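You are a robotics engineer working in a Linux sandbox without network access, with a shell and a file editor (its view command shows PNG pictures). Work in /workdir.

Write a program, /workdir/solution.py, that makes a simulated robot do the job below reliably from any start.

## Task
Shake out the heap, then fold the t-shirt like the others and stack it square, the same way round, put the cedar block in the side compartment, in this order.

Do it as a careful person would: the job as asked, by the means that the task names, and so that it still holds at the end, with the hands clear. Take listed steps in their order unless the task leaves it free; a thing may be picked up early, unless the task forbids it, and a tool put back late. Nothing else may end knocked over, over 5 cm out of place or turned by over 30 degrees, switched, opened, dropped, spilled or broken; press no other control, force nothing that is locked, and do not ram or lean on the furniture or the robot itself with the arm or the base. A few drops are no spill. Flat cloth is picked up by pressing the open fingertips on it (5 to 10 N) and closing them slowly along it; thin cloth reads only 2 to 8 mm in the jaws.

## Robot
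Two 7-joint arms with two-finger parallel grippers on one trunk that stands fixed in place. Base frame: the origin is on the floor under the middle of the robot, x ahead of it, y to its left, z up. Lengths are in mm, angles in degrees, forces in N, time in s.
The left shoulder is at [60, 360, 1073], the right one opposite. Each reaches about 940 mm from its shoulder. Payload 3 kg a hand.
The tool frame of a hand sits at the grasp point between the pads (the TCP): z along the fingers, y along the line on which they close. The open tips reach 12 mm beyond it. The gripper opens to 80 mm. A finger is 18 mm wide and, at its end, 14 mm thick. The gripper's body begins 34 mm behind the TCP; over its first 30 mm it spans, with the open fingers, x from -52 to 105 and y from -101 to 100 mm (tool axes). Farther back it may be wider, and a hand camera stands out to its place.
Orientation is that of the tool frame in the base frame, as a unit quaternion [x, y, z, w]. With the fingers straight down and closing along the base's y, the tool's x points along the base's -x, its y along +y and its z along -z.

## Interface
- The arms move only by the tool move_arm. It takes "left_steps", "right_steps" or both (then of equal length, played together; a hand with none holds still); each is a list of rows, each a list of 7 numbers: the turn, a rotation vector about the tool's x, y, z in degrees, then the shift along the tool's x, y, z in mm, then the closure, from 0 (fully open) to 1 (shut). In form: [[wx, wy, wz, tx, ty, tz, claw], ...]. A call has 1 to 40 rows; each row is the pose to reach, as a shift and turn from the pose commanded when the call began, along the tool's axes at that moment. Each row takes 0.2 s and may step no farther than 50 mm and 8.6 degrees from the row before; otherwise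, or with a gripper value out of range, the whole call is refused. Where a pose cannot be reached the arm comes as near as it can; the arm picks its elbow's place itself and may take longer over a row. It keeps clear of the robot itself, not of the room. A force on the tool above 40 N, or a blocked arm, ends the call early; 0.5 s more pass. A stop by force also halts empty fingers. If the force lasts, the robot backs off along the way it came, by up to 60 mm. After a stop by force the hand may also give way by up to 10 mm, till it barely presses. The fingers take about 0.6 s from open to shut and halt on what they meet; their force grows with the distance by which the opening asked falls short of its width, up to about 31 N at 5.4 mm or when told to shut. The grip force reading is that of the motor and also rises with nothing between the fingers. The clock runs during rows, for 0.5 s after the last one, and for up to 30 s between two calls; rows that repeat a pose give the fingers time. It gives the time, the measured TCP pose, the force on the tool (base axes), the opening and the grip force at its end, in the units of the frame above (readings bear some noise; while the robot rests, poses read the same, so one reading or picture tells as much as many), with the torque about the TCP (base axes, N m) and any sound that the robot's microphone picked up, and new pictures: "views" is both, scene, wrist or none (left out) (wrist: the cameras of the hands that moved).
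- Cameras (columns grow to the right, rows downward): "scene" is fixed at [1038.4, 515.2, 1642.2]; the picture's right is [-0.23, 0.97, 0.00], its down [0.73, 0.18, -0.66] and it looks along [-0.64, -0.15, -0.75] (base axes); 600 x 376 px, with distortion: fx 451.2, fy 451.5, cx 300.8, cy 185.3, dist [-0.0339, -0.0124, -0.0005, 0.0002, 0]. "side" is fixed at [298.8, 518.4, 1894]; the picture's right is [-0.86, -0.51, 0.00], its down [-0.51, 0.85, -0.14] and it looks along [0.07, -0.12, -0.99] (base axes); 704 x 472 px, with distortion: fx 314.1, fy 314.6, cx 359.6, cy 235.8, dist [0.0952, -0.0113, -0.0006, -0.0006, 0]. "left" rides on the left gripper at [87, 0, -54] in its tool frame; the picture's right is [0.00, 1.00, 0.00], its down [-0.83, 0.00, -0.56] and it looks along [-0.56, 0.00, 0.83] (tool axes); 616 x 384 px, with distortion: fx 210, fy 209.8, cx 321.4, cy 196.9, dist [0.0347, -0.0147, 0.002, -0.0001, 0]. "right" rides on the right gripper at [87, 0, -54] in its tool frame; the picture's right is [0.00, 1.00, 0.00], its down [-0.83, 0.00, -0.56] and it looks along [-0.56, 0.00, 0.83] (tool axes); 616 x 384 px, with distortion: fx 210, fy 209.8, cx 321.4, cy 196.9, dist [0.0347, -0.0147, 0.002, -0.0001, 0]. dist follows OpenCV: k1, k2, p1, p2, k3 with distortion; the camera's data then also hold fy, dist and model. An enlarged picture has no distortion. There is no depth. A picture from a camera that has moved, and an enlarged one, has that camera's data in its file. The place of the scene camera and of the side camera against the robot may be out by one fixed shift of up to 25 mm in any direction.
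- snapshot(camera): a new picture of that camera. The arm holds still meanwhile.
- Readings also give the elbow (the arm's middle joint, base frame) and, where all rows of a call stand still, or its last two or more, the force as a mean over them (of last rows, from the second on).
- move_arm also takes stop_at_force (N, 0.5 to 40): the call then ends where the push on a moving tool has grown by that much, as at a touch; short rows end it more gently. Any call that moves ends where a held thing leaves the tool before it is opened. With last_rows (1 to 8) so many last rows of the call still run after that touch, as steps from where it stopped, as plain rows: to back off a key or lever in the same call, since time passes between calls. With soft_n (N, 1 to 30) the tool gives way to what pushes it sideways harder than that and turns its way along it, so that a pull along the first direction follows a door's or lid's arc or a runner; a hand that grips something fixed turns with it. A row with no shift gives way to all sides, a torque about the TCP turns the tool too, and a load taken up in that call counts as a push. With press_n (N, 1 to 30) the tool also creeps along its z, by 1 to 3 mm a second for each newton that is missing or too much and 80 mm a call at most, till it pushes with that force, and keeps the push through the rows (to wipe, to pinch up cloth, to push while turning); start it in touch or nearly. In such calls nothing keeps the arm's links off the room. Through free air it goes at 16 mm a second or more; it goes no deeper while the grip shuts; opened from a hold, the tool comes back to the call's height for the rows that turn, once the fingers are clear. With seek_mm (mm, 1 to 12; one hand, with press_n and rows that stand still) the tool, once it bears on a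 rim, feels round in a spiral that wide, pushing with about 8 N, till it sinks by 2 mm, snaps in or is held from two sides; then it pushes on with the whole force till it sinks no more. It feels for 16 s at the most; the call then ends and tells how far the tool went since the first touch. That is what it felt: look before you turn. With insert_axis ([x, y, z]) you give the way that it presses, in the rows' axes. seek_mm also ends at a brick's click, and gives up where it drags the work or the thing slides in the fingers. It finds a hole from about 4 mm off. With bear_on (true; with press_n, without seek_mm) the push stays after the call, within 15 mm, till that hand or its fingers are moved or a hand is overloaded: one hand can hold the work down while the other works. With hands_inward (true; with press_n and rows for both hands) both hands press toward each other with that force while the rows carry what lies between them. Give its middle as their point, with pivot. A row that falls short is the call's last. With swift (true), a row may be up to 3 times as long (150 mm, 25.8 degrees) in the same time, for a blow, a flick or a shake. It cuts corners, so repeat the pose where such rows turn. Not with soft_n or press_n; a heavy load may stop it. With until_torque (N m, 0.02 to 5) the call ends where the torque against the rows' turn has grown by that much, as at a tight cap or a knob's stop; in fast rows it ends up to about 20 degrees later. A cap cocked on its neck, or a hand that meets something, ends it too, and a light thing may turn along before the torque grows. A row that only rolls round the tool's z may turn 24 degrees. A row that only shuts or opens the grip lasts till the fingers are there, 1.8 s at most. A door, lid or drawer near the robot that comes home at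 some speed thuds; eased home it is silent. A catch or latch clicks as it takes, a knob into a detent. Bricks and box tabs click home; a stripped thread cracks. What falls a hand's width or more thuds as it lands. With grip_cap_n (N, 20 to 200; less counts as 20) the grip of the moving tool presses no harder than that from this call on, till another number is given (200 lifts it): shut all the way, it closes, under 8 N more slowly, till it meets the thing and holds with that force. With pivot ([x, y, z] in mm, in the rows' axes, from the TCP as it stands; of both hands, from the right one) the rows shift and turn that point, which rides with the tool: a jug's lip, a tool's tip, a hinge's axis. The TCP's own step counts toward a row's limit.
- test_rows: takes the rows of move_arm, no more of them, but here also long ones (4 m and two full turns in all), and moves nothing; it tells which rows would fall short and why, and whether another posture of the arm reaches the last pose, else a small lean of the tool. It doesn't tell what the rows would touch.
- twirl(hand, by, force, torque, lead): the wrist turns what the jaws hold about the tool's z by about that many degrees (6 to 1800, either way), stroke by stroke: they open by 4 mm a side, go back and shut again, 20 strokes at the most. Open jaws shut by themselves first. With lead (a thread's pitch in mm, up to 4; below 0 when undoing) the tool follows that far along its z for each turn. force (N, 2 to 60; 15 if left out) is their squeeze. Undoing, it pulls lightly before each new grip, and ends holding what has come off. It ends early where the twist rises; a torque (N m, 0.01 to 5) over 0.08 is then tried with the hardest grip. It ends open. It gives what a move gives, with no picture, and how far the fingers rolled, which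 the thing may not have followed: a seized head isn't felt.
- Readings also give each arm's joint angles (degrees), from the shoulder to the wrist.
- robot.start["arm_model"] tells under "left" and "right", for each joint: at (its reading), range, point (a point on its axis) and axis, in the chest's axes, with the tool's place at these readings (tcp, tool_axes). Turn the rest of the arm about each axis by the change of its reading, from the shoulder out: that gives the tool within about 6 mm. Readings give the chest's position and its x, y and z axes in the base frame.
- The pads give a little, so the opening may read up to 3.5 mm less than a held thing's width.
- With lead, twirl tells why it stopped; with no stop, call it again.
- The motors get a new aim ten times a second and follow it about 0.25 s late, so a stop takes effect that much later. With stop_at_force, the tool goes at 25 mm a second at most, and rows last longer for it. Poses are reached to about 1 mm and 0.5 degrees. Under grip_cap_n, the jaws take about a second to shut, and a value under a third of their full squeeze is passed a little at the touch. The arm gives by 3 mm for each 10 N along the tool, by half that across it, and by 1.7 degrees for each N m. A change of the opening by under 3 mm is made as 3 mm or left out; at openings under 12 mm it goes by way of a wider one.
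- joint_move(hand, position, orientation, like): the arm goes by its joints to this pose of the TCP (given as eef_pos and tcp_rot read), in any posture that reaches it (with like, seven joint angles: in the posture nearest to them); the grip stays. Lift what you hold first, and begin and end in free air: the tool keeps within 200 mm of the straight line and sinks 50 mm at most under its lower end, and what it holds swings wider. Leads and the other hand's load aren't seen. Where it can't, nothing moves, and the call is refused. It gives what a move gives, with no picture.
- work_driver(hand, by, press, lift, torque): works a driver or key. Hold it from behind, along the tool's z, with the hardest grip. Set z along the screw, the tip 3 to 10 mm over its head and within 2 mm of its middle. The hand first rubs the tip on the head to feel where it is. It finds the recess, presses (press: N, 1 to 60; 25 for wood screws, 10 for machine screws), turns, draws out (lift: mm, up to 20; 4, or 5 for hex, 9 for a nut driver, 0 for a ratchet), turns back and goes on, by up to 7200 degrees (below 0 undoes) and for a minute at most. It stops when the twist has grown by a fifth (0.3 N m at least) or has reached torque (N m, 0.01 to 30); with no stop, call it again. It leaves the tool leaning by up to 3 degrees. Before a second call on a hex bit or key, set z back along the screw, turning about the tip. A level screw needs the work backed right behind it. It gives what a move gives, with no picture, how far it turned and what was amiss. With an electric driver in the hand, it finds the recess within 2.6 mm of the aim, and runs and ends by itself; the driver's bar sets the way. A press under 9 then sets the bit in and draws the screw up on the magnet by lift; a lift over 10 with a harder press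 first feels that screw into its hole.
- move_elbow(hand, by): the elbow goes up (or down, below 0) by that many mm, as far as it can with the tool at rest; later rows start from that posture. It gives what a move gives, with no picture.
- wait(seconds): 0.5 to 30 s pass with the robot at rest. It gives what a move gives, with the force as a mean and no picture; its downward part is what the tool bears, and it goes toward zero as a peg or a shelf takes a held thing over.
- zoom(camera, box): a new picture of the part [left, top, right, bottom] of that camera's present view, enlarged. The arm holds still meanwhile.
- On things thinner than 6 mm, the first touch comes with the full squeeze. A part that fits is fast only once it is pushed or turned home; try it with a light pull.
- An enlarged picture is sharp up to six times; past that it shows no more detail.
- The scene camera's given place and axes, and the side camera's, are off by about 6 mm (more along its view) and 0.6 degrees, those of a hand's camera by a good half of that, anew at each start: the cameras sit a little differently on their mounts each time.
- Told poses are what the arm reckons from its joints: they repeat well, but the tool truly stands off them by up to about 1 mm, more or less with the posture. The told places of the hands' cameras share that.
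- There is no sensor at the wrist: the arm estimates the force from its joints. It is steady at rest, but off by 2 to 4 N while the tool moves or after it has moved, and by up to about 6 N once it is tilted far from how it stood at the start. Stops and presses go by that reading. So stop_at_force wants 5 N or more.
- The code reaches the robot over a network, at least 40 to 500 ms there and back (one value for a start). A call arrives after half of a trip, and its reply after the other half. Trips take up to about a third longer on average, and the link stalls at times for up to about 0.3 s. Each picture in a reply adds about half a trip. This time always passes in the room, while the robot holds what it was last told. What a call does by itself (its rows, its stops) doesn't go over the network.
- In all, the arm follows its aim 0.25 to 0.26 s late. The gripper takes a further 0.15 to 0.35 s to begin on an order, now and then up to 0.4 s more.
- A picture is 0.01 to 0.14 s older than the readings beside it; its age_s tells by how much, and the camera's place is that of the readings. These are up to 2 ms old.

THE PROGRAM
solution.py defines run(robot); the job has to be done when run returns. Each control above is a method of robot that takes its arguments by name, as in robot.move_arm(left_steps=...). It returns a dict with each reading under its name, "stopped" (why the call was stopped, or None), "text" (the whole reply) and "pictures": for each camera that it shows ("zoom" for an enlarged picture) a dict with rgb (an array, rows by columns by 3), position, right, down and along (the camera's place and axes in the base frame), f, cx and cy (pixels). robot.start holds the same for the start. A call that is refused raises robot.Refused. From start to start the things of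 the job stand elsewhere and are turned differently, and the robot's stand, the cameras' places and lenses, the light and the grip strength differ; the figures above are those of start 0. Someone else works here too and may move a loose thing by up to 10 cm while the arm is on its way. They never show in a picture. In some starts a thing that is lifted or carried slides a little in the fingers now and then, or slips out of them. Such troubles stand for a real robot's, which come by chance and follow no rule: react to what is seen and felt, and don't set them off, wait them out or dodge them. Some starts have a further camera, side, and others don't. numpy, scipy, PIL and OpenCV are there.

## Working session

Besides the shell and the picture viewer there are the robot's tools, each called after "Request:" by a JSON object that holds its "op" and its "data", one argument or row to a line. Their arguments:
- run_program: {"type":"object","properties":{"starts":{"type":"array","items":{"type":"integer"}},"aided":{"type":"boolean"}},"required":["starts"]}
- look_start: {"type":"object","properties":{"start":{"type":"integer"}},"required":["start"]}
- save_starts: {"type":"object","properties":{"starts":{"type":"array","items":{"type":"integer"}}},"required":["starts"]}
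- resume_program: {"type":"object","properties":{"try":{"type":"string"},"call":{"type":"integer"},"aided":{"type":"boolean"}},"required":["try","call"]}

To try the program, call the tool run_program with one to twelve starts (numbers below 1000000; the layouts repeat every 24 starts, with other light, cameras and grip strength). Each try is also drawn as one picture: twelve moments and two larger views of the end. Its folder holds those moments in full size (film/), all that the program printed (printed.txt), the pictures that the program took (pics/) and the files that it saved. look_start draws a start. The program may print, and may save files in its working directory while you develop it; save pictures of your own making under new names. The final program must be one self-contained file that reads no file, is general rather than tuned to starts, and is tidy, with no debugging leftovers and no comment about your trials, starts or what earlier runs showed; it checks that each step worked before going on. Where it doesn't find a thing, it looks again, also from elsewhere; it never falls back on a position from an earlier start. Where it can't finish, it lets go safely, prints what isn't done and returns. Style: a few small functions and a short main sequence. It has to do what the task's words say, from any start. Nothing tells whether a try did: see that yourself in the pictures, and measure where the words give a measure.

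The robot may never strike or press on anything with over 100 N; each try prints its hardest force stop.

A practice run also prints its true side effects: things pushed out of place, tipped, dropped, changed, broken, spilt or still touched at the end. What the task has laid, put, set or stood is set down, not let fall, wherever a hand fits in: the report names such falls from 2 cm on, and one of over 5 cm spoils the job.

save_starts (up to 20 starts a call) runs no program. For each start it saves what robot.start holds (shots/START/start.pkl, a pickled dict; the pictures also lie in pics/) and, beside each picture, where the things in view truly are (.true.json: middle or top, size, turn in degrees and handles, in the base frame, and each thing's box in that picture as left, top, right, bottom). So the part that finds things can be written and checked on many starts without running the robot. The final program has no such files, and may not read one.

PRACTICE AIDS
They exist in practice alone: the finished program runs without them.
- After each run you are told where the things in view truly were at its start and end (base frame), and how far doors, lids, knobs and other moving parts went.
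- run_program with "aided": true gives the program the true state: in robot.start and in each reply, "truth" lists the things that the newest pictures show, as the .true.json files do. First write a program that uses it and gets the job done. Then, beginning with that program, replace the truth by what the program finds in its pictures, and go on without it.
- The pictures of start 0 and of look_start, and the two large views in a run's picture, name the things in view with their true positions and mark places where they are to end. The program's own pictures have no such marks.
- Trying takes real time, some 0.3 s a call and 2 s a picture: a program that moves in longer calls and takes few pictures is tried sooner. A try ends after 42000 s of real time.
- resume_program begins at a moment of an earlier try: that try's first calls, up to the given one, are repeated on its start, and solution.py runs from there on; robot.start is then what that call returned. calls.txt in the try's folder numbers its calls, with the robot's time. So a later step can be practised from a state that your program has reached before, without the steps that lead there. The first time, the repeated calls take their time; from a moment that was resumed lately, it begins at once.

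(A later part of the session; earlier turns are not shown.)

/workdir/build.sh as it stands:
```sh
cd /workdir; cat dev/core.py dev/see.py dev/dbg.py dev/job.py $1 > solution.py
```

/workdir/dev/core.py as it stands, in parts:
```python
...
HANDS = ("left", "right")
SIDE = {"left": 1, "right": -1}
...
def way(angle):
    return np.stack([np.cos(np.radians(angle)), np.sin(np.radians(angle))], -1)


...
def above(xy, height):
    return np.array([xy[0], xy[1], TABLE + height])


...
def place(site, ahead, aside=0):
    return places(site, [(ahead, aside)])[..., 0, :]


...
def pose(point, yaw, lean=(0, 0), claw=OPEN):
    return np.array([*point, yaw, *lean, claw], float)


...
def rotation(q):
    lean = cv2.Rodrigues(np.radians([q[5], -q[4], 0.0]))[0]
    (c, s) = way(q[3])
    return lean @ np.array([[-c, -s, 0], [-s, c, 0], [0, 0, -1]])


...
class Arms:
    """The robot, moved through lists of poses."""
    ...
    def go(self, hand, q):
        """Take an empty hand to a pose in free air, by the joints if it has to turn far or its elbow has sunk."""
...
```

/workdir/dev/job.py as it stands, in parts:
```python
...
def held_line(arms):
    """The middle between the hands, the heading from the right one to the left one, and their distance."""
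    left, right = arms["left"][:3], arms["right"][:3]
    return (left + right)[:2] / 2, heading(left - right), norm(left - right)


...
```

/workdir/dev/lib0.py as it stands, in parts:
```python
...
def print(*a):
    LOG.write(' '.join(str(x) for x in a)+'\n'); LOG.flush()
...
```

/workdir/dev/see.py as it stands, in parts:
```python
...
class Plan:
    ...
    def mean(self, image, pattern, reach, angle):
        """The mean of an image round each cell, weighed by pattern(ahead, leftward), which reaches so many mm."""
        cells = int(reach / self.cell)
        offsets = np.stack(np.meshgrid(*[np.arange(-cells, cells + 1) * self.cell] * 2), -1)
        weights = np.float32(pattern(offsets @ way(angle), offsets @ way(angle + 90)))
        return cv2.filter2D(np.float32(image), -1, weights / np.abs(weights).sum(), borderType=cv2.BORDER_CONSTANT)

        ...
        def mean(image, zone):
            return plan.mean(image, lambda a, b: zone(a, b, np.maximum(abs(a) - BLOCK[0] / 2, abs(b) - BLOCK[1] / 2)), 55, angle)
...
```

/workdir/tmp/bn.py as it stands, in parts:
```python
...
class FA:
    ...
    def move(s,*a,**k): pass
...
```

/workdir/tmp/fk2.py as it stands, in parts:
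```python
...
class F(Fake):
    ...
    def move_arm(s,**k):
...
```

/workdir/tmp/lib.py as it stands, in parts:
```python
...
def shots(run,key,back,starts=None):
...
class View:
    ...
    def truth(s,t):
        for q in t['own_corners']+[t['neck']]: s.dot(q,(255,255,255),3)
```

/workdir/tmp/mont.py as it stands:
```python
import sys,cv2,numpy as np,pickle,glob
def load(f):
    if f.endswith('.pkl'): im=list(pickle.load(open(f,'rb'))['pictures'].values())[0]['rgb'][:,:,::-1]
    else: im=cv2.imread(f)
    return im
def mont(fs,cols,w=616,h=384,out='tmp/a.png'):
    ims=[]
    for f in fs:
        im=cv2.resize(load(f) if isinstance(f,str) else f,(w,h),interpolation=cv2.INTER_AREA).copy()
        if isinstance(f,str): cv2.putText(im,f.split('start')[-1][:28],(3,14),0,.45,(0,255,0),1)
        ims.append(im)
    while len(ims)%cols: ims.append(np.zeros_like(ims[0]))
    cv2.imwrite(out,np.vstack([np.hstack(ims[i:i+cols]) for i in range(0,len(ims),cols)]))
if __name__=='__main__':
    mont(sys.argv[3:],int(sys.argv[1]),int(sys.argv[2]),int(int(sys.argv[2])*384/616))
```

View /workdir/tmp/a.png

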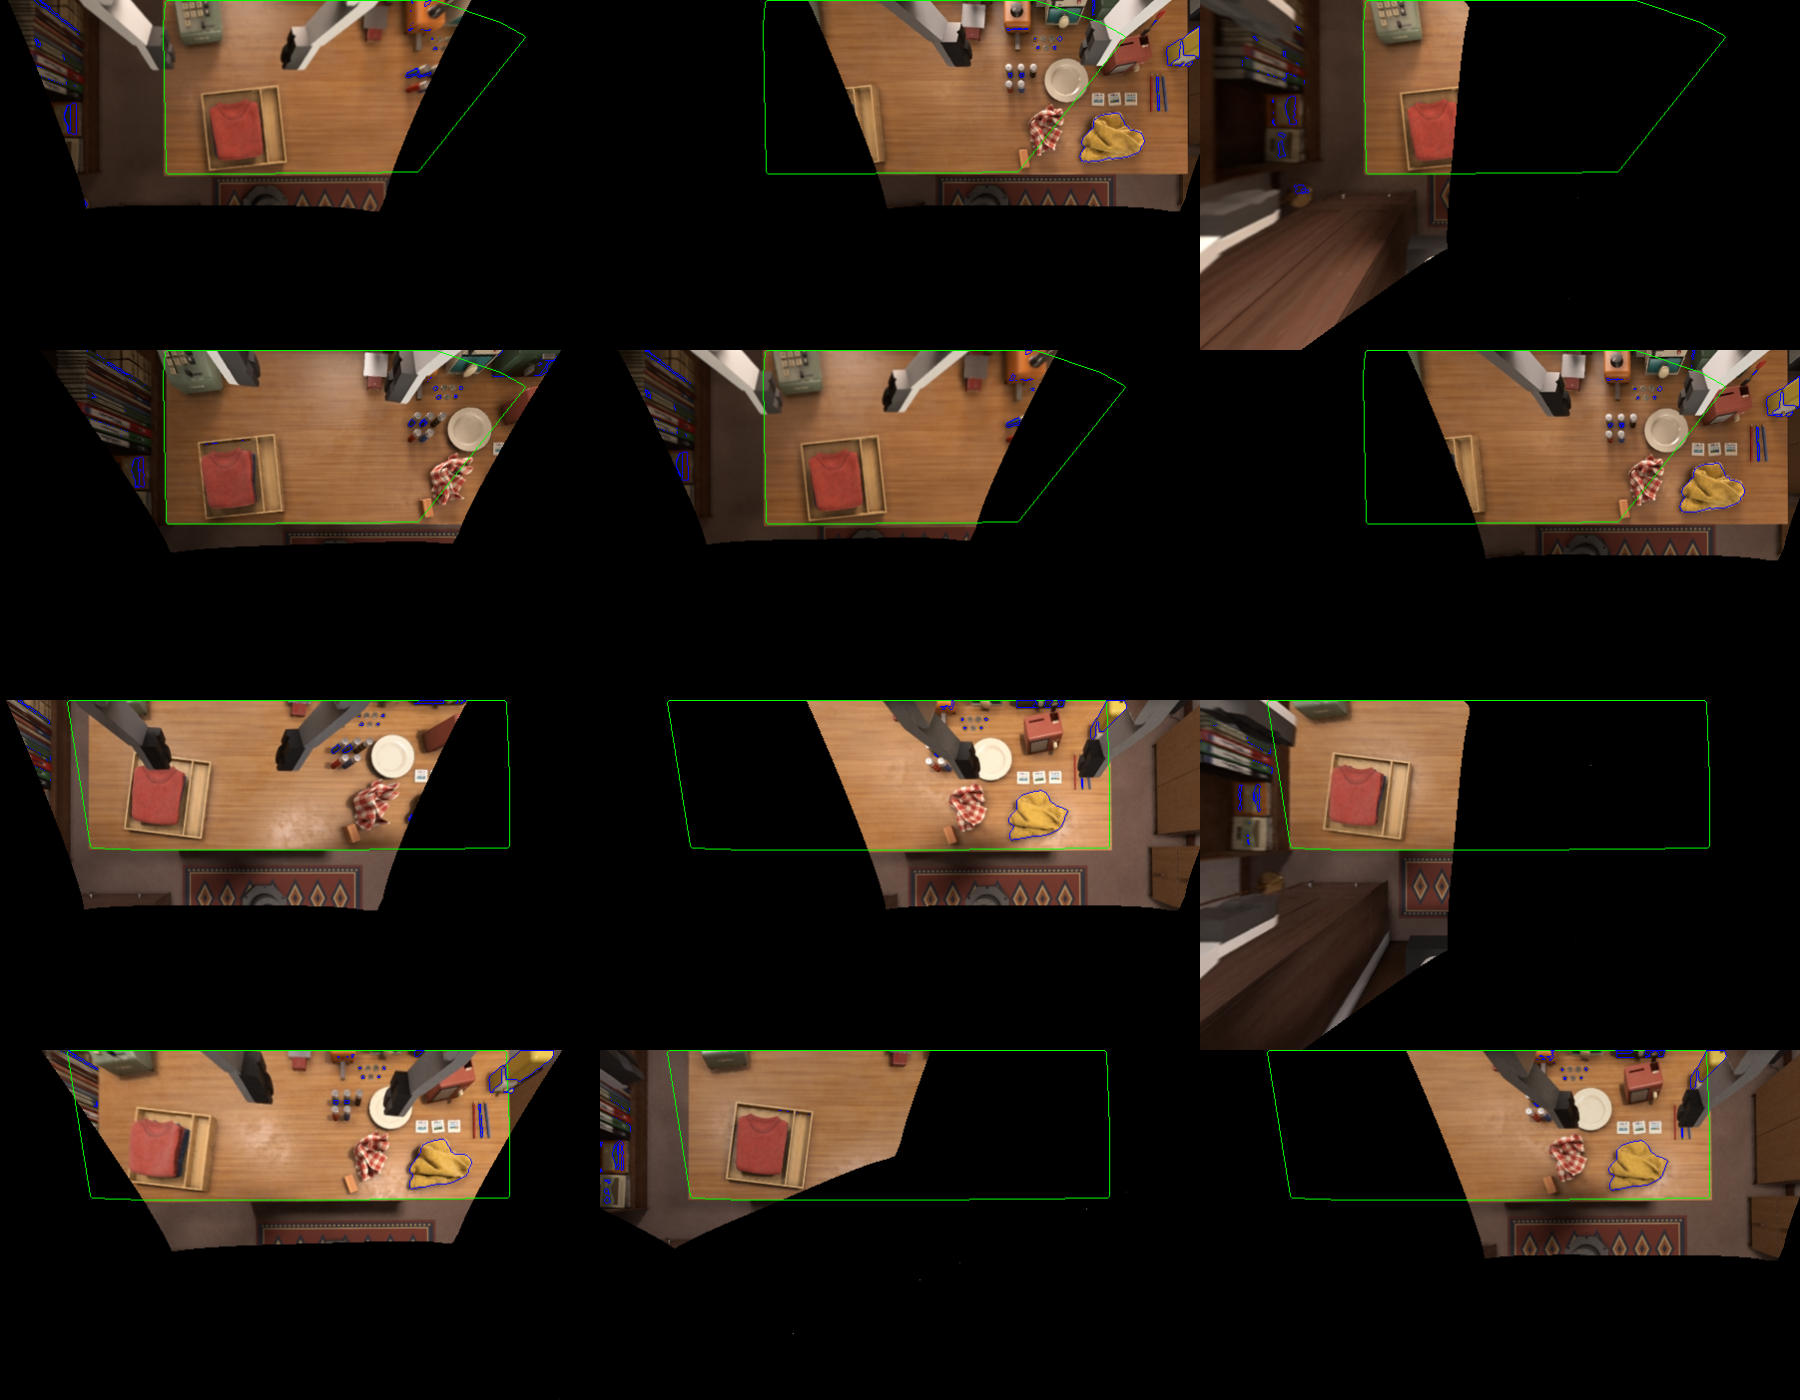

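```bash
cd /workdir && ls runs/010_start49 runs/011_start49 | head -60; cat > tmp/q1.py <<'E'
from lib import *
ims=[]
for key,back,z,half in(('strip',2,12,270),('stack',2,60,200)):
  for name,pic,t,l in shots('014',key,back,[97,101,102,110,112,118]):
    c=np.mean(t['corners'],0); v=View(pic,above(c,z),half,360,name); ims.append(v.im)
mont(ims,5,360,360)
E
python3 tmp/q1.py
```

```text
runs/010_start49:
001_left.pkl
002_right.pkl
003_leftz.pkl
009_scene.pkl
014_leftz.pkl
015_scene.pkl
calls.txt
film
film.png
log.txt
pics
printed.txt
solution.py

runs/011_start49:
001_left.pkl
002_right.pkl
003_leftz.pkl
007_left.pkl
009_scene.pkl
010_side.pkl
012_scene.pkl
014_scene.pkl
017_leftz.pkl
018_scene.pkl
calls.txt
film
film.png
log.txt
pics
printed.txt
solution.py
```

View /workdir/tmp/a.png

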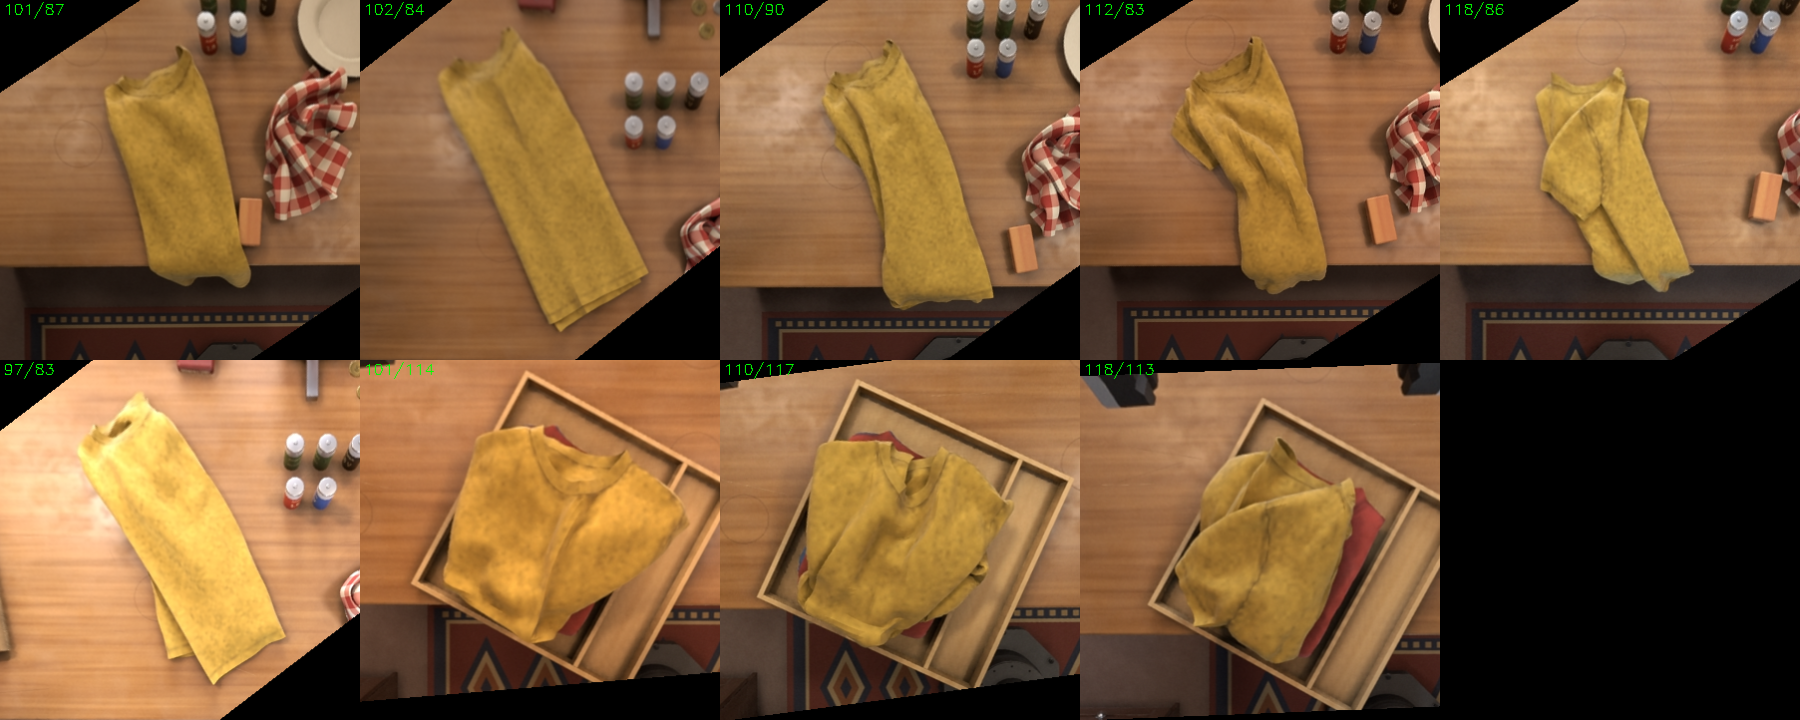

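```bash
cd /workdir && python3 tmp/mont.py 3 600 runs/010_start49/003_leftz.pkl runs/010_start49/014_leftz.pkl runs/010_start49/009_scene.pkl runs/011_start49/003_leftz.pkl runs/011_start49/007_left.pkl runs/011_start49/017_leftz.pkl; cut -c1-200 runs/010_start49/log.txt; echo; cut -c1-200 runs/011_start49/log.txt; cat dev/e6.py
```

```text
  #1 snapshot left [[463.0, 199.0, 781.0], [432.0, 83.0, 799.0], [699.0, 190.0, 790.0], [750.0, 152.0, 781.0]] [826.0, 160.0, 782.0] 0.52 810.0
  #2 snapshot right [[463.0, 199.0, 781.0], [432.0, 83.0, 799.0], [699.0, 190.0, 790.0], [750.0, 152.0, 781.0]] [826.0, 160.0, 782.0] 0.52 810.0
  #3 zoom left [[463.0, 199.0, 781.0], [432.0, 83.0, 799.0], [699.0, 190.0, 790.0], [750.0, 152.0, 781.0]] [826.0, 160.0, 782.0] 0.52 810.0
strip [617.6 158.9] 200.41796875 435.9905700683594 4.422911167144775
width 194.0
[601.  243.8 799.  -85.6   1.2 -15.    0.5] [  6.7  28.2   0.  128.    0.   26.6 -73.5]
  #4 t=98.2 (13) joint_move L[601 244 909] F[-1  0  2] o80.1 j[ -5  14  15 128  19  36 -91] 
[614.1  74.3 799.   94.4  -1.2  15.    0.5] [ 34.3  45.7   0.   95.6   0.   46.2 -56.3]
  #5 t=101.5 (20) joint_move R[615  75 909] F[ 0 -2 -1] o79.5 j[ 28  34  10  97  11  42 -67] 
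  #6 t=103.2 (30) 4 L[602 244 799] F[-1  4  2] o40.0 j[ -5  29  16 127  20  22 -96] R[614  74 800] F[0 0 1] o39.5 j[ 28  46  10  96  11  32 -69] 
  #7 t=107.7 (107) 9 L[602 242 797] F[0 3 9] o3.4 j[ -4  29  15 127  19  22 -95] R[614  76 798] F[2 0 6] o3.4 j[ 28  46  10  95  11  31 -69] 
gap 169.99999999999997
  #8 t=110.6 (159) 10 L[ 662  247 1045] F[ 0  4 -1] o3.4 j[ -6  11  14 110  14  57 -86] R[ 675   82 1043] F[ 0 -1  0] o3.4 j[ 25  37  11  73   8  64 -64] 
  #9 snapshot scene [[673.0, 252.0, 854.0], [617.0, 93.0, 837.0], [650.0, 129.0, 903.0], [665.0, 189.0, 845.0]] [695.0, 158.0, 824.0] 0.15 1049.0
  #10 t=114.8 (227) 15 L[513 236 805] F[2 2 3] o3.4 j[  -8   19   22  144   28   15 -100] R[525  69 806] F[ 0 -1  1] o3.4 j[ 29  36  13 115  11  22 -66] 
  #11 t=116.9 (266) 4 L[502 234 895] F[ 0  2 -1] o24.4 j[ -9   2  24 147  28  28 -96] R[515  66 895] F[ 1 -2  0] o24.4 j[ 29  23  13 118  13  30 -64] 
  #12 t=119.2 (273) 7 R[ 560 -330 1050] F[ 0  1 -1] o80.1 j[ 12  -7  -8 130  -1  57   4] 
  #13 t=121.2 (278) 6 L[ 671  146 1044] F[-2  3 -1] o79.5 j[10 36 14 70 -7 97  4] 
  #14 zoom left [[663.0, 254.0, 792.0], [649.0, 84.0, 781.0], [630.0, 126.0, 786.0], [676.0, 194.0, 781.0]] [720.0, 161.0, 782.0] 0.33 828.0
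  #15 snapshot scene [[663.0, 254.0, 792.0], [649.0, 84.0, 781.0], [630.0, 126.0, 786.0], [676.0, 194.0, 781.0]] [720.0, 161.0, 782.0] 0.33 828.0
packet [610.6 170.1] 235.0064239501953 237.8029327392578 2.862405300140381
  #16 t=125.0 (289) joint_move L[501 162 907] F[-1  1 -2] o79.5 j[ 10   3  14 146 -12  24 -50] 
  #17 t=126.8 (303) 4 L[500 161 798] F[0 2 1] o47.6 j[ 19  21   2 143 -29  10 -36] stopped in row 4 (left hand): the force on the tool passed its limit at 65 N (the readings are from after the stop); 
Traceback (most recent call last):
  File "solution.py", line 364, in run
    try: main(arms, R)
         ~~~~^^^^^^^^^
  File "solution.py", line 405, in main
    transfer(arms, R, *make_packet(arms, R))
    ~~~~~~~~^^^^^^^^^^^^^^^^^^^^^^^^^^^^^^^^
  File "solution.py", line 394, in transfer
    pinch(arms, {'left': q}, 8)
    ~~~~~^^^^^^^^^^^^^^^^^^^^^^
  File "solution.py", line 346, in pinch
    arms.move({h: [shifted(q, (0, 0, 80)), shifted(q)] for h, q in spots.items()}, step=(100, 30))
    ~~~~~~~~~^^^^^^^^^^^^^^^^^^^^^^^^^^^^^^^^^^^^^^^^^^^^^^^^^^^^^^^^^^^^^^^^^^^^^^^^^^^^^^^^^^^^^
  File "solution.py", line 214, in move
    raise Failure(f"a move fell short ({stopped or 'out of reach'})")
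<run_path>.Failure: a move fell short (stopped in row 4 (left hand): the force on the tool passed its limit at 65 N (the readings are from after the stop); the commanded pose is now the measured one)


  #1 snapshot left [[663.0, 254.0, 792.0], [649.0, 84.0, 781.0], [630.0, 126.0, 786.0], [676.0, 194.0, 781.0]] [720.0, 161.0, 782.0] 0.33 828.0
  #2 snapshot right [[663.0, 254.0, 792.0], [649.0, 84.0, 781.0], [630.0, 126.0, 786.0], [676.0, 194.0, 781.0]] [720.0, 161.0, 782.0] 0.33 828.0
  #3 zoom left [[663.0, 254.0, 792.0], [649.0, 84.0, 781.0], [630.0, 126.0, 786.0], [676.0, 194.0, 781.0]] [720.0, 161.0, 782.0] 0.33 828.0
packet [610.8 170.2] 234.5759735107422 238.02696228027344 2.602562189102173
near width 209.76747644953957
  #4 t=125.2 (11) joint_move L[504 152 919] F[-2  2 -1] o79.5 j[ 17   3   8 143  -7  30 -55] 
  #5 t=126.9 (19) 4 L[503 152 808] F[0 1 1] o55.7 j[ 22  19   2 142 -14  14 -48] 
  #6 t=130.2 (67) 9 L[506 152 795] F[-1  5 13] o3.9 j[ 23  22   1 141 -15  13 -48] 
  #7 snapshot left [[653.0, 250.0, 792.0], [638.0, 83.0, 782.0], [616.0, 124.0, 787.0], [671.0, 191.0, 781.0]] [710.0, 156.0, 782.0] 0.32 829.0
  #8 t=133.5 (116) 11 L[ 694  168 1074] F[ 0  2 -2] o3.9 j[ 10  20   8  91  -3  69 -67] 
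  #9 snapshot scene [[636.0, 187.0, 830.0], [664.0, 145.0, 869.0], [642.0, 86.0, 871.0], [709.0, 244.0, 804.0]] [730.0, 132.0, 858.0] 0.14 1081.0
  #10 snapshot side [[636.0, 188.0, 830.0], [674.0, 149.0, 868.0], [653.0, 108.0, 865.0], [704.0, 248.0, 805.0]] [736.0, 142.0, 857.0] 0.13 1081.0
  #11 t=138.0 (174) 16 L[ 725  623 1080] F[-1  2  0] o3.9 j[ -18   31   -4   73    2   76 -100] 
  #12 snapshot scene [[671.0, 637.0, 833.0], [709.0, 598.0, 873.0], [699.0, 546.0, 870.0], [735.0, 716.0, 809.0]] [769.0, 608.0, 862.0] 0.14 1087.0
  #13 t=142.0 (235) 14 L[514 574 853] F[-1  1 -1] o3.6 j[ -73   26   54  148   45  -20 -152] 
  #14 snapshot scene [[669.0, 640.0, 828.0], [677.0, 601.0, 828.0], [685.0, 543.0, 833.0], [729.0, 698.0, 791.0]] [725.0, 599.0, 855.0] 0.27 887.0
  #15 t=145.0 (265) 4 L[499 572 941] F[1 4 0] o23.8 j[-132    5  112  153   45   -2 -143] 
  #16 t=149.2 (272) 9 L[ 656  615 1088] F[0 2 0] o79.8 j[-49  42  43  62 -23 107  12] 
  #17 zoom left [[669.0, 640.0, 828.0], [677.0, 601.0, 828.0], [685.0, 543.0, 833.0], [729.0, 699.0, 789.0]] [726.0, 599.0, 851.0] 0.28 887.0
  #18 snapshot scene [[669.0, 640.0, 828.0], [677.0, 601.0, 828.0], [685.0, 543.0, 833.0], [729.0, 699.0, 789.0]] [726.0, 599.0, 851.0] 0.28 887.0
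def pile_pose(R):
    return np.array([613., 597]), way(13)
PARK = pose((560, -330, 1050), 0)
def make_packet(arms, R, face_up=True):
    t = above((620, 180), 10)
    plan = Plan(photo(arms, 'left', ring(t, 250)), t, (600, 600)); mask = largest(is_yellow(plan.rgb))
    c, w, l, a = box(plan, mask); a = wrap(a, 180); d = way(a); print('strip', c, w, l, a)
    s = ((plan.xy[mask] - c) @ d).max(); p = c + d * (s - 228); e0, e1 = ends(plan, mask, p, left_of(d)); print('width', e1 - e0)
    pts = {'left': p + left_of(d) * (e1 - 12), 'right': p + left_of(d) * (e0 + 12)}
    spots = {h: gripping(h, above(pts[h], 19), d, arms[h][3], camera_to=left_of(d) * SIDE[h], lean_to=-15 * left_of(d) * SIDE[h])[1] for h in HANDS}
    for h in HANDS: print(spots[h], np.array(posture(h, spots[h]))); arms.jump(h, shifted(spots[h], (0, 0, 110)))
    pinch(arms, spots, 8)
    gap = norm(pts['left'] - pts['right']); m = (pts['left'] + pts['right']) / 2; print('gap', gap)
    q = {h: arms[h] for h in HANDS}
    def at(*stops): arms.move({h: [shifted(q[h], (*(d * x), z)) for x, z in stops] for h in HANDS}, step=30)
    at((20, 120), (60, 250))
    R.snapshot(camera='scene')
    at((130, 235), (130, 235), (-90, 8))
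    release(arms, HANDS, -10 * d)
    arms.move({'right': [PARK]}, step=100)
    plan, mask = look(arms, 'left', m + d * 20, 170, 15)
    R.snapshot(camera='scene')
    return plan, mask, d
def transfer(arms, R, plan, mask, d):
    c, w, l, a = box(plan, mask); print('packet', c, w, l, a)
    p = c + d * (ends(plan, mask, c, d)[0] + 8)
    q = gripping('left', above(p, 17), d, -90)[1]; q[4:6] += d * 9; q[6] = 0.4
    arms.jump('left', shifted(q, (0, 0, 110)))
    pinch(arms, {'left': q}, 8)
    pile, e = pile_pose(R)
    yaw = arms['left'][3]; y2 = yaw + wrap(heading(e) - heading(d))
    arms.move({'left': [pose(above(p + d * 50, 130), yaw, (0, 0), 1), pose(above(p + d * 190, 300), yaw, (0, 0), 1)]}, step=35)
    R.snapshot(camera='scene'); R.snapshot(camera='side')
    arms.move({'left': [reaching('left', above(pile + e * 115, 300), y2)] * 3}, step=35)
    R.snapshot(camera='scene')
    arms.move({'left': [reaching('left', above(pile + e * 100, 260), y2), pose(above(pile - e * 102, 46 + 22), y2, e * 30, 1)]}, step=25)
    release(arms, ['left'], -e * 15)
    look(arms, 'left', pile, 190, 60); R.snapshot(camera='scene')
def main(arms, R):
    transfer(arms, R, *make_packet(arms, R))
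```

View /workdir/tmp/a.png

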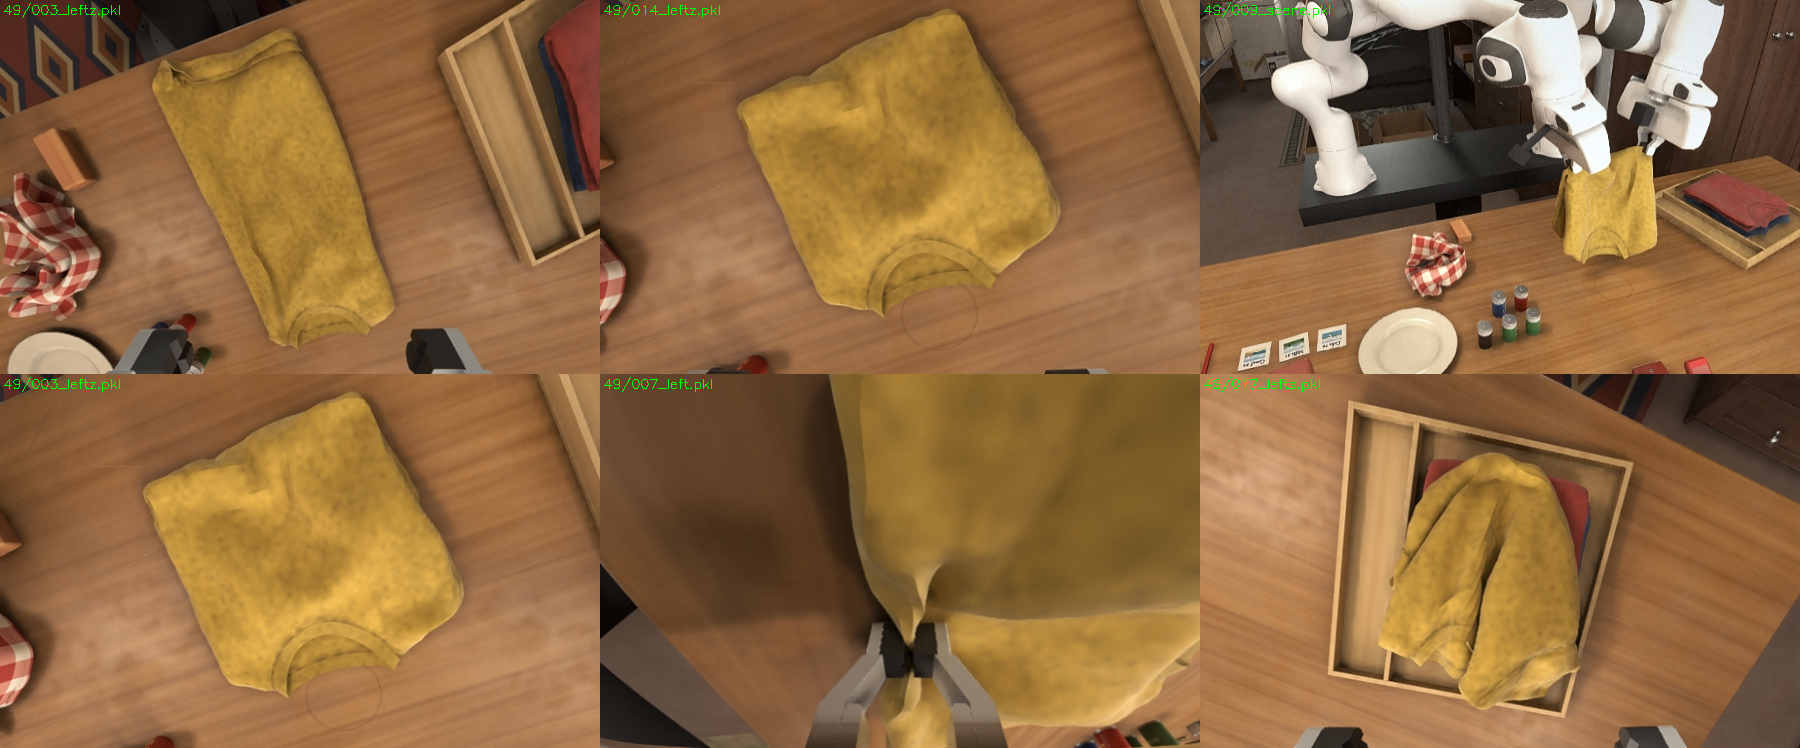

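```bash
cd /workdir && for n in 97 101 102 104 110 112 118; do echo == $n; awk '/^flat/{p=1} p' runs/014_start$n/log.txt | grep -E '^(flat|site|strip|stack|taut)|\) 8 L.*R\[' | cut -c1-210 | head -12; done
```

```text
== 97
flat 0.89 [542.3 151.1  88. ] 0.036 [549.1 356.5 104. ] wanted 78.32043804243699
site [ 667.    96.8   30.6  510.9  427.2 -109. ] [ 31 219  43  62  81 100  52  88  89  42  46  45 207 203 200  30  55 279 136 122  75]
  #72 t=171.3 (4658) 8 L[463 341 795] F[0 2 6] o3.7 j[ 10  14  -6 154   6  12 -93] R[449 -43 797] F[ 2 -3  5] o2.0 j[ 39  23   0 136   0  21 -49] 
taut 384 412
  #77 t=184.1 (4936) 8 L[ 850  206 1220] F[-1  0  0] o3.7 j[  13   34   -3   57    2   62 -139] R[ 501   -1 1220] F[ 1 -1  0] o2.0 j[32 -1  7 98  0 80  8] 
strip [678.3 129.2  24.6] 444 176 collar 0.052 [230.9  27. ] -20.0 [[-57, -69, -79, -86, -86, -87], [85, 84, 73, 66, 68, 82]]
== 101
flat 0.88 [690.7 200.8  88. ] 0.036 [675.  398.7 100. ] wanted 82.09393690927982
site [ 633.1   21.6   14.8  642.9  374.1 -118.6] [ -6  23  15  82 148 205  12  61 206  12  32 171 196  32 113   0 142  70  20 149  79]
  #73 t=175.7 (4462) 8 L[590 378 795] F[-1  0  7] o3.1 j[ -4  26   2 131  -2  23 -92] R[575   4 796] F[-1 -1  5] o0.0 j[ 34  38   2 108  -2  34 -52] 
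taut 374 402
  #81 t=194.0 (4916) 8 L[ 834   74 1220] F[-2 -4 -1] o3.1 j[  10   36   17   57  -13   55 -140] R[ 452  -27 1220] F[-1  0  2] o3.7 j[ 34 -11   6 109   1  78  24] 
strip [685.7  61.8  15.3] 372 156 collar 0.034 [175.5 -12.1] 20.0 [[-71, -77, -76, -73, -69, -67], [74, 76, 71, 72, 75, 51]]
  #106 t=254.0 (5854) 8 L[640 110 797] F[-3  1  8] o7.3 j[ 22  38   2 108  -2  34 -50] R[671  -4 797] F[ 0 -2  6] o2.4 j[ -7  64  50  84 -54  59 -49] 
stack [-126.  113. -135.  114.] 244 238 -12 fill 0.74 collar 0.055 [88.1  6.5] 20.0
== 102
flat 0.88 [595.1 253.7  74. ] 0.04 [645.9 447.1  82. ] wanted 68.04191553490881
site [ 675.   126.2   24.3  503.4  435.  -110.4] [ 21 220  29  68 106 145  37 138  77  35  39  43 203 214 213  26  41 276  88 141  71]
  #73 t=173.9 (4685) 8 L[559 454 795] F[1 2 6] o3.6 j[ -9  24  -2 135   2  21  62] R[455  89 795] F[0 0 5] o3.5 j[ 46  34   2 116  -2  30 -24] 
taut 380 408
  #78 t=185.3 (4956) 8 L[ 866  213 1221] F[ 0  1 -2] o3.4 j[ 6 37  7 54 -5 59 37] R[ 501   47 1221] F[ 1 -1 -1] o3.5 j[39  6  4 90  0 82 18] 
strip [680.6 147.5  25.2] 446 168 collar 0.031 [215.1   4.9] -12.0 [[-63, -77, -81, -83, -81, -82], [80, 79, 77, 78, 79, 81]]
  #103 t=240.1 (5774) 8 L[658 208 797] F[2 1 5] o6.8 j[ 13  36   2 112  -2  32 -49] R[715  90 797] F[-2  1  7] o8.2 j[ 19  70  27  53 -19  58 -68] 
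== 104
flat 0.87 [527.5 454.3  86. ] 0.03 [533.6 684.8  90. ] wanted 74.14134669092306
site [ 598.5 -240.7   66.2  499.2  443.8 -104.9] [ -8 153  26 113 194 189  44 138  86 239  64  33  71 104  10  17 196 151 336  36  76]
  #73 t=150.0 (4078) 8 L[444 631 795] F[1 0 4] o2.8 j[-28  20  -6 142   7  18  46] R[421 276 795] F[ 1 -1  7] o1.0 j[ 59  53   2  79  -2  48 -24] 
== 110
flat 0.84 [673.5 154.9  90. ] 0.033 [634.5 349.9 106. ] wanted 78.4458350205989
site [ 637.6   48.9   16.9  596.2  395.4 -114.8] [ 11  76  21  69 117 165  22  94 165  29  41 123 205  82 133  12 122 125  29 149  79]
  #76 t=178.4 (4413) 8 L[548 319 797] F[0 0 5] o2.9 j[  4  22   1 138  -1  21 -84] R[549 -26 795] F[-1 -2  6] o0.3 j[ 33  33   1 117  -1  30 -55] 
taut 345 375
  #84 t=197.3 (4858) 8 L[ 823  106 1220] F[ 1 -1  2] o2.9 j[  11   34   13   57   -9   62 -141] R[ 472   -1 1220] F[ 0 -1  0] o2.7 j[ 29  -5  11 103   1  78  24] 
strip [662.6  66.3  18.3] 415 159 collar 0.026 [200.5  -4.2] -4.0 [[-60, -68, -77, -79, -75, -77], [75, 72, 61, 52, 56, 77]]
  #109 t=259.3 (5707) 8 L[640 100 799] F[ 0 -2  7] o8.1 j[ 23  38   1 107  -1  35 -47] R[673   1 796] F[ 0 -2  5] o2.1 j[-15  79  69  81 -75  71 -47] 
stack [-129.  110. -117.  111.] 229 231 18 fill 0.76 collar 0.032 [87.3 29.3] 20.0
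== 112
flat 0.86 [684.5 111.5  92. ] 0.036 [655.2 292.9 104. ] wanted 85.16015466323489
site [ 645.8    7.2   14.4  645.6  360.5 -119.4] [ 17  40  19  84 150 207  17  20 209  24  14 171 177  49 117   9 138  86  33 147  82]
  #72 t=145.3 (4019) 8 L[572 253 794] F[ 0 -2  7] o3.1 j[  7  25   4 132  -5  23 -73] R[582 -78 794] F[1 0 6] o1.4 j[ 28  33   0 116   0  30 -63] 
taut 331 361
  #77 t=156.6 (4289) 8 L[ 827   53 1221] F[-2 -4 -2] o3.1 j[  12   37   17   57  -13   55 -139] R[ 485  -34 1220] F[2 2 0] o1.4 j[ 26  -7  11 105   2  79  22] 
strip [690.8  35.2  26.6] 361 180 collar 0.033 [136.8 -27.5] -4.0 [[-89, -87, -78, -61, -46, -34], [72, 84, 45, 53, 79, 76]]
== 118
flat 0.79 [675.9  41.5  92. ] 0.021 [646.6 203.4  84. ] wanted 88.5425403347283
site [ 619.2   -9.6   20.2  645.4  358.4 -118.3] [ 98  15  15  39  70 104  25  51 212  29   4 171 198  15  94  10 161  67  79 133  82]
  #75 t=180.5 (4758) 8 L[585 190 795] F[-2  0  4] o2.2 j[  7  29  10 126 -12  26 -62] R[ 598 -147  796] F[ 0 -4  9] o4.1 j[ 20  31   2 120  -1  28 -70] 
taut 337 367
  #80 t=193.0 (5118) 8 L[ 798   55 1219] F[-3 -1  2] o1.9 j[   8   34   23   59  -16   62 -131] R[ 460  -67 1220] F[1 0 0] o4.1 j[ 19 -14  15 113   4  78  12] 
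strip [677.3   3.2  14. ] 346 186 collar 0.027 [183.   -4.7] 12.0 [[-65, -86, -71, -77, -88, -92], [69, 67, 91, 56, 45, -25]]
  #105 t=255.0 (6025) 8 L[624  36 797] F[-1  0  6] o3.0 j[ 29  40   1 104  -2  36 -45] R[650 -70 797] F[-1 -1  7] o2.2 j[-16  56  49  98 -53  52 -48] 
stack [-119.  109.  -66.  109.] 228 175 1 fill 0.8 collar 0.036 [83.6 32.9] 4.0
site [655.6   0.1 159.5] [152  58  64  64]
```

```bash
cd /workdir && python3 - <<'E'
import pickle
for n in (1,5):
    s=pickle.load(open(f'shots/{n}/start.pkl','rb'))
import json,glob
seen=set()
for f in glob.glob('shots/1/pics/*.true.json'):
    d=json.load(open(f)); 
    for t in (d if isinstance(d,list) else d.get('things',d)):
        if t['name'] not in seen: seen.add(t['name']); print({k:v for k,v in t.items() if k in('name','centre','size','top_z','foot_top_z','top')})
E
cat > dev/g1.py <<'E'
def run(robot):
    arms = Arms(robot)
    for centre, head in (((640, 130), 20), ((640, 130), 50), ((600, 100), 75)):
        for tl, tr in ((0, 0), (22, 6), (14, 14), (24, 24)):
            site = np.array([*centre, head], float)
            def at(h, gap, t): 
                yaw = head - 90 * SIDE[h]
                return pose(above(place(site, 0, SIDE[h] * gap / 2), 130), yaw, way(yaw) * t, 0.15)
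            T = dict(left=tl, right=tr)
            try:
                for h in HANDS: arms.go(h, at(h, 260, T[h]))
                gaps = np.arange(160, 70, -5)
                arms.move({h: [at(h, 165, T[h])] for h in HANDS})
                steps = {}
                for h in HANDS:
                    now = arms[h]; ax = rotation(now)
                    steps[h + '_steps'] = [[0, 0, 0, *((at(h, g, T[h])[:3] - now[:3]) @ ax).tolist(), 0.15] for g in gaps]
                r = robot.test_rows(**steps)
                print(centre, head, tl, tr, r['text'][:260].replace('\n', ' '))
                arms.reply = r = robot.move_arm(**steps)
                print('   real', round(held_line(arms)[2]), (r['stopped'] or '')[:90], np.round(r['left_joint angles']), np.round(r['right_joint angles']))
            except Exception as e: print(centre, head, tl, tr, 'X', e)
            try: arms.move({h: [at(h, 260, T[h])] for h in HANDS})
            except Exception as e: print('XX', e)
E
sh build.sh dev/g1.py
```

```text
{'name': 'yellow t-shirt', 'centre': [552.0, -377.0, 806.0], 'top_z': 853.0}
{'name': 'cedar block', 'centre': [477.0, -95.0, 791.0], 'size': [34.0, 70.0, 22.0], 'foot_top_z': [780.0, 802.0]}
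{'name': 'side compartment', 'top': [649.0, 459.0, 785.0], 'size': [60.0, 284.0]}
{'name': 'photo slide', 'centre': [700.0, -390.0, 781.0], 'size': [50.0, 50.0, 3.0], 'foot_top_z': [780.0, 783.0]}
{'name': 'checked napkin', 'centre': [585.0, -168.0, 803.0], 'top_z': 839.0}
{'name': 'battery', 'centre': [740.0, -40.0, 805.0], 'size': [26.0, 26.0, 50.0], 'foot_top_z': [780.0, 830.0]}
{'name': 'coin saucer', 'centre': [770.0, -260.0, 789.0], 'size': [170.0, 170.0, 18.0], 'foot_top_z': [780.0, 798.0]}
{'name': 'viewer switch', 'centre': [800.0, -512.0, 816.0]}
{'name': 'rechargeable battery', 'centre': [800.0, -40.0, 805.0], 'size': [26.0, 26.0, 50.0], 'foot_top_z': [780.0, 830.0]}
{'name': 'blunt pencil', 'centre': [725.0, -600.0, 783.0], 'size': [8.0, 7.0, 150.0], 'foot_top_z': [780.0, 787.0]}
{'name': 'slide viewer', 'centre': [843.0, -463.0, 827.0], 'size': [128.0, 85.0, 94.0], 'foot_top_z': [780.0, 873.0]}
```

Request:
{"op": "run_program", "data": {
  "starts": [1],
  "aided": true
}}

```text
start 1: the program ran to its end; ended at 142 s after 89 calls; force stops 0; side effects: none; picture: runs/015_start1/film.png
truly, at the start (base frame, mm): yellow t-shirt middle [552.0, -377.0, 806.0], its own corners (two of the hem, then the upper outer ends) [[535.0, -369.0, 781.0], [564.0, -429.0, 781.0], [584.0, -467.0, 785.0], [492.0, -299.0, 781.0]], the middle of its top edge [544.0, -492.0, 781.0], 24% lying open; cedar block middle [477.0, -95.0, 791.0], turned -85.0 degrees; side compartment top [649.0, 459.0, 785.0], turned -78.0 degrees; photo slide middle [700.0, -390.0, 781.0], turned -91.0 degrees; checked napkin middle [585.0, -168.0, 803.0], its own corners [[675.0, -199.0, 807.0], [604.0, -238.0, 796.0], [573.0, -245.0, 794.0], [514.0, -127.0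, 780.0]], 25% lying open; photo slide middle [700.0, -455.0, 781.0], turned -84.0 degrees; battery middle [740.0, -40.0, 805.0], turned -48.0 degrees; photo slide middle [700.0, -520.0, 781.0], turned -90.0 degrees; battery middle [740.0, -85.0, 805.0], turned 161.0 degrees; coin saucer middle [770.0, -260.0, 789.0], turned 90.0 degrees; viewer switch middle [800.0, -512.0, 816.0], turned to 0.0 degrees (shut 0.0, open 60.0); rechargeable battery middle [800.0, -40.0, 805.0], turned -71.0 degrees; blunt pencil middle [725.0, -600.0, 783.0], turned -90.0 degrees; slide viewer middle [843.0, -463.0, 827.0], turned -79.0 degrees; rechargeable battery middle [800.0, -85.0, 805.0], turned -180.0 degrees; blunt pencil middle [725.0, -626.0, 783.0], turned -87.0 degrees
truly, at the end (base frame, mm): yellow t-shirt middle [552.0, -377.0, 806.0], its own corners (two of the hem, then the upper outer ends) [[535.0, -369.0, 781.0], [564.0, -429.0, 781.0], [584.0, -467.0, 785.0], [492.0, -299.0, 781.0]], the middle of its top edge [544.0, -492.0, 781.0], 24% lying open; cedar block middle [477.0, -95.0, 791.0], turned -85.0 degrees; side compartment top [649.0, 459.0, 785.0], turned -78.0 degrees; battery middle [740.0, -40.0, 805.0], turned -48.0 degrees; rechargeable battery middle [800.0, -40.0, 805.0], turned -71.0 degrees; battery middle [740.0, -85.0, 805.0], turned 161.0 degrees; rechargeable battery middle [800.0, -85.0, 805.0], turned -180.0 degrees; battery middle [800.0, -130.0, 805.0], turned -157.0 degrees; checked napkin middle [585.0, -168.0, 803.0], its own corners [[675.0, -199.0, 807.0], [604.0, -238.0, 796.0], [573.0, -245.0, 794.0], [514.0, -127.0, 780.0]], 25% lying open; coin middle [909.0, -152.0, 781.0], turned -109.0 degrees; number wheel middle [1005.0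, -70.0, 832.0], turned to 0.0 degrees (shut 0.0, open 270.0); coin middle [945.0, -140.0, 781.0], turned 153.0 degrees; coin saucer middle [770.0, -260.0, 789.0], turned 90.0 degrees; coin middle [945.0, -173.0, 781.0], turned 140.0 degrees; desk stapler lever middle [1076.0, 98.0, 867.0], turned to -0.0 degrees (shut 0.0, open 36.0); desk stapler middle [1042.0, 89.0, 811.0], turned -94.0 degrees
truly, parts that move: viewer switch turns from 0 (shut) to 60 (open) degrees: 0 at the start, 0 to 0 on the way, 0 at the end; number wheel turns from 0 (shut) to 270 (open) degrees: 0 at the start, 0 to 0 on the way, 0 at the end; desk stapler lever turns from 0 (shut) to 36 (open) degrees: -0 at the start, -0 to -0 on the way, -0 at the end
(640, 130) 20 0 0 every row is in reach
   real 103 stopped in row 16 (left hand): the arm was blocked (hand on the other arm); the commanded  [-47.  52.  74. 114. -58.  63. -17.] [ 34.  45.   3.  76.  -2.  59. -73.]
(640, 130) 20 22 6 every row is in reach
   real 77  [-33.  27.  50. 126.  -3.  24. -56.] [ 31.  45.   7.  76.   2.  57. -75.]
(640, 130) 20 14 14 every row is in reach
   real 78  [-23.  24.  40. 123.  -6.  31. -51.] [ 27.  44.  10.  79.   9.  54. -80.]
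(640, 130) 20 24 24 every row is in reach
   real 75  [-13.  20.  30. 126.  24.  24. -76.] [ 21.  44.  16.  81.  16.  51. -87.]
(640, 130) 50 0 0 every row is in reach
   real 105 stopped in row 14 (left hand): the arm was blocked (arm near the other arm); the commanded [ -0.  18.  21. 122.  -9.  42. -14.] [  2.  79.  79.  59. -75.  86. -80.]
(640, 130) 50 22 6 every row is in reach
   real 77  [ -2.  16.  22. 133.  10.  11. -32.] [  33.   52.    6.   63.    2.   67. -104.]
(640, 130) 50 14 14 every row is in reach
   real 78  [-49.  42.  69. 124. -57.  38.  16.] [  28.   55.   10.   57.    6.   72. -107.]
(640, 130) 50 24 24 every row is in reach
   real 74  [ -0.  16.  21. 134.  15.   9. -35.] [  22.   60.   20.   51.    6.   77. -108.]
XX an arm could not get where it was to go
(600, 100) 75 0 0 X an arm could not get where it was to go
(600, 100) 75 22 6 every row is in reach
   real 76  [  2.  13.  21. 137. -39.  11.  43.] [  -1.   67.   66.   71.  -54.   79. -105.]
(600, 100) 75 14 14 every row is in reach
   real 78  [  4.  13.  22. 134. -20.  21.  26.] [  -0.   72.   70.   63.  -51.   85. -108.]
XX an arm could not get where it was to go
(600, 100) 75 24 24 X an arm could not get where it was to go
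XX an arm could not get where it was to go
```

```bash
cd /workdir && cat > tmp/q2.py <<'E'
from lib import *
for f in sorted(glob.glob('runs/*/*z.pkl')+glob.glob('runs/00*/*left.pkl')+glob.glob('runs/00*/*right.pkl')):
    try: r=pickle.load(open(f,'rb'))
    except Exception: continue
    t=next((t for t in r.get('truth') or [] if t['name']=='yellow t-shirt'),None)
    if t and t.get('lies_open',0)>0.68:
        c=np.array(t['own_corners'])[:,:2]; n=np.array(t['neck'][:2]); d=n-(c[0]+c[1])/2; e=c[0]-c[1]
        print(f[5:],t['lies_open'],'up' if d[0]*e[1]-d[1]*e[0]>0 else 'DOWN',end='; ')
E
python3 tmp/q2.py
```

```text
007_start49/011_flatz.pkl 0.72 up; 008_start49/004_left.pkl 0.87 up; 008_start49/005_leftz.pkl 0.87 up; 008_start49/006_left.pkl 0.87 up; 008_start49/007_leftz.pkl 0.87 up; 009_start49/006_leftz.pkl 0.85 up; 014_start101/061_leftz.pkl 0.84 up; 014_start101/062_leftz.pkl 0.84 up; 014_start101/067_leftz.pkl 0.85 up; 014_start102/061_leftz.pkl 0.87 up; 014_start102/062_leftz.pkl 0.87 up; 014_start102/067_leftz.pkl 0.87 up; 014_start104/061_leftz.pkl 0.82 up; 014_start104/062_leftz.pkl 0.82 up; 014_start104/067_leftz.pkl 0.82 up; 014_start110/064_leftz.pkl 0.77 up; 014_start110/065_leftz.pkl 0.77 up; 014_start110/070_leftz.pkl 0.79 up; 014_start112/061_leftz.pkl 0.81 up; 014_start112/062_leftz.pkl 0.81 up; 014_start112/067_leftz.pkl 0.82 up; 014_start118/064_leftz.pkl 0.77 up; 014_start118/065_leftz.pkl 0.77 up; 014_start118/070_leftz.pkl 0.78 up; 014_start97/061_leftz.pkl 0.85 up; 014_start97/062_leftz.pkl 0.85 up; 014_start97/067_leftz.pkl 0.86 up; 014_start99/069_leftz.pkl 0.69 up; 014_start99/070_leftz.pkl 0.69 up; 
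```

```bash
cd /workdir && cat > tmp/q1.py <<'E'
from lib import *
ims=[]
for n,k in((97,67),(101,67),(102,67),(104,67),(110,70),(112,67),(118,70),(99,69)):
    r=pickle.load(open(f'runs/014_start{n}/{k:03d}_leftz.pkl','rb')); t=r['truth'][0] if r['truth'][0]['name'][0]=='y' else [t for t in r['truth'] if t['name'][0]=='y'][0]
    v=View(r['pictures']['zoom'],above(np.mean(t['corners'],0),5),330,440,str(n)); v.truth(t); ims.append(v.im)
mont(ims,4,440,440)
E
python3 tmp/q1.py
```

```text
(no output)
```

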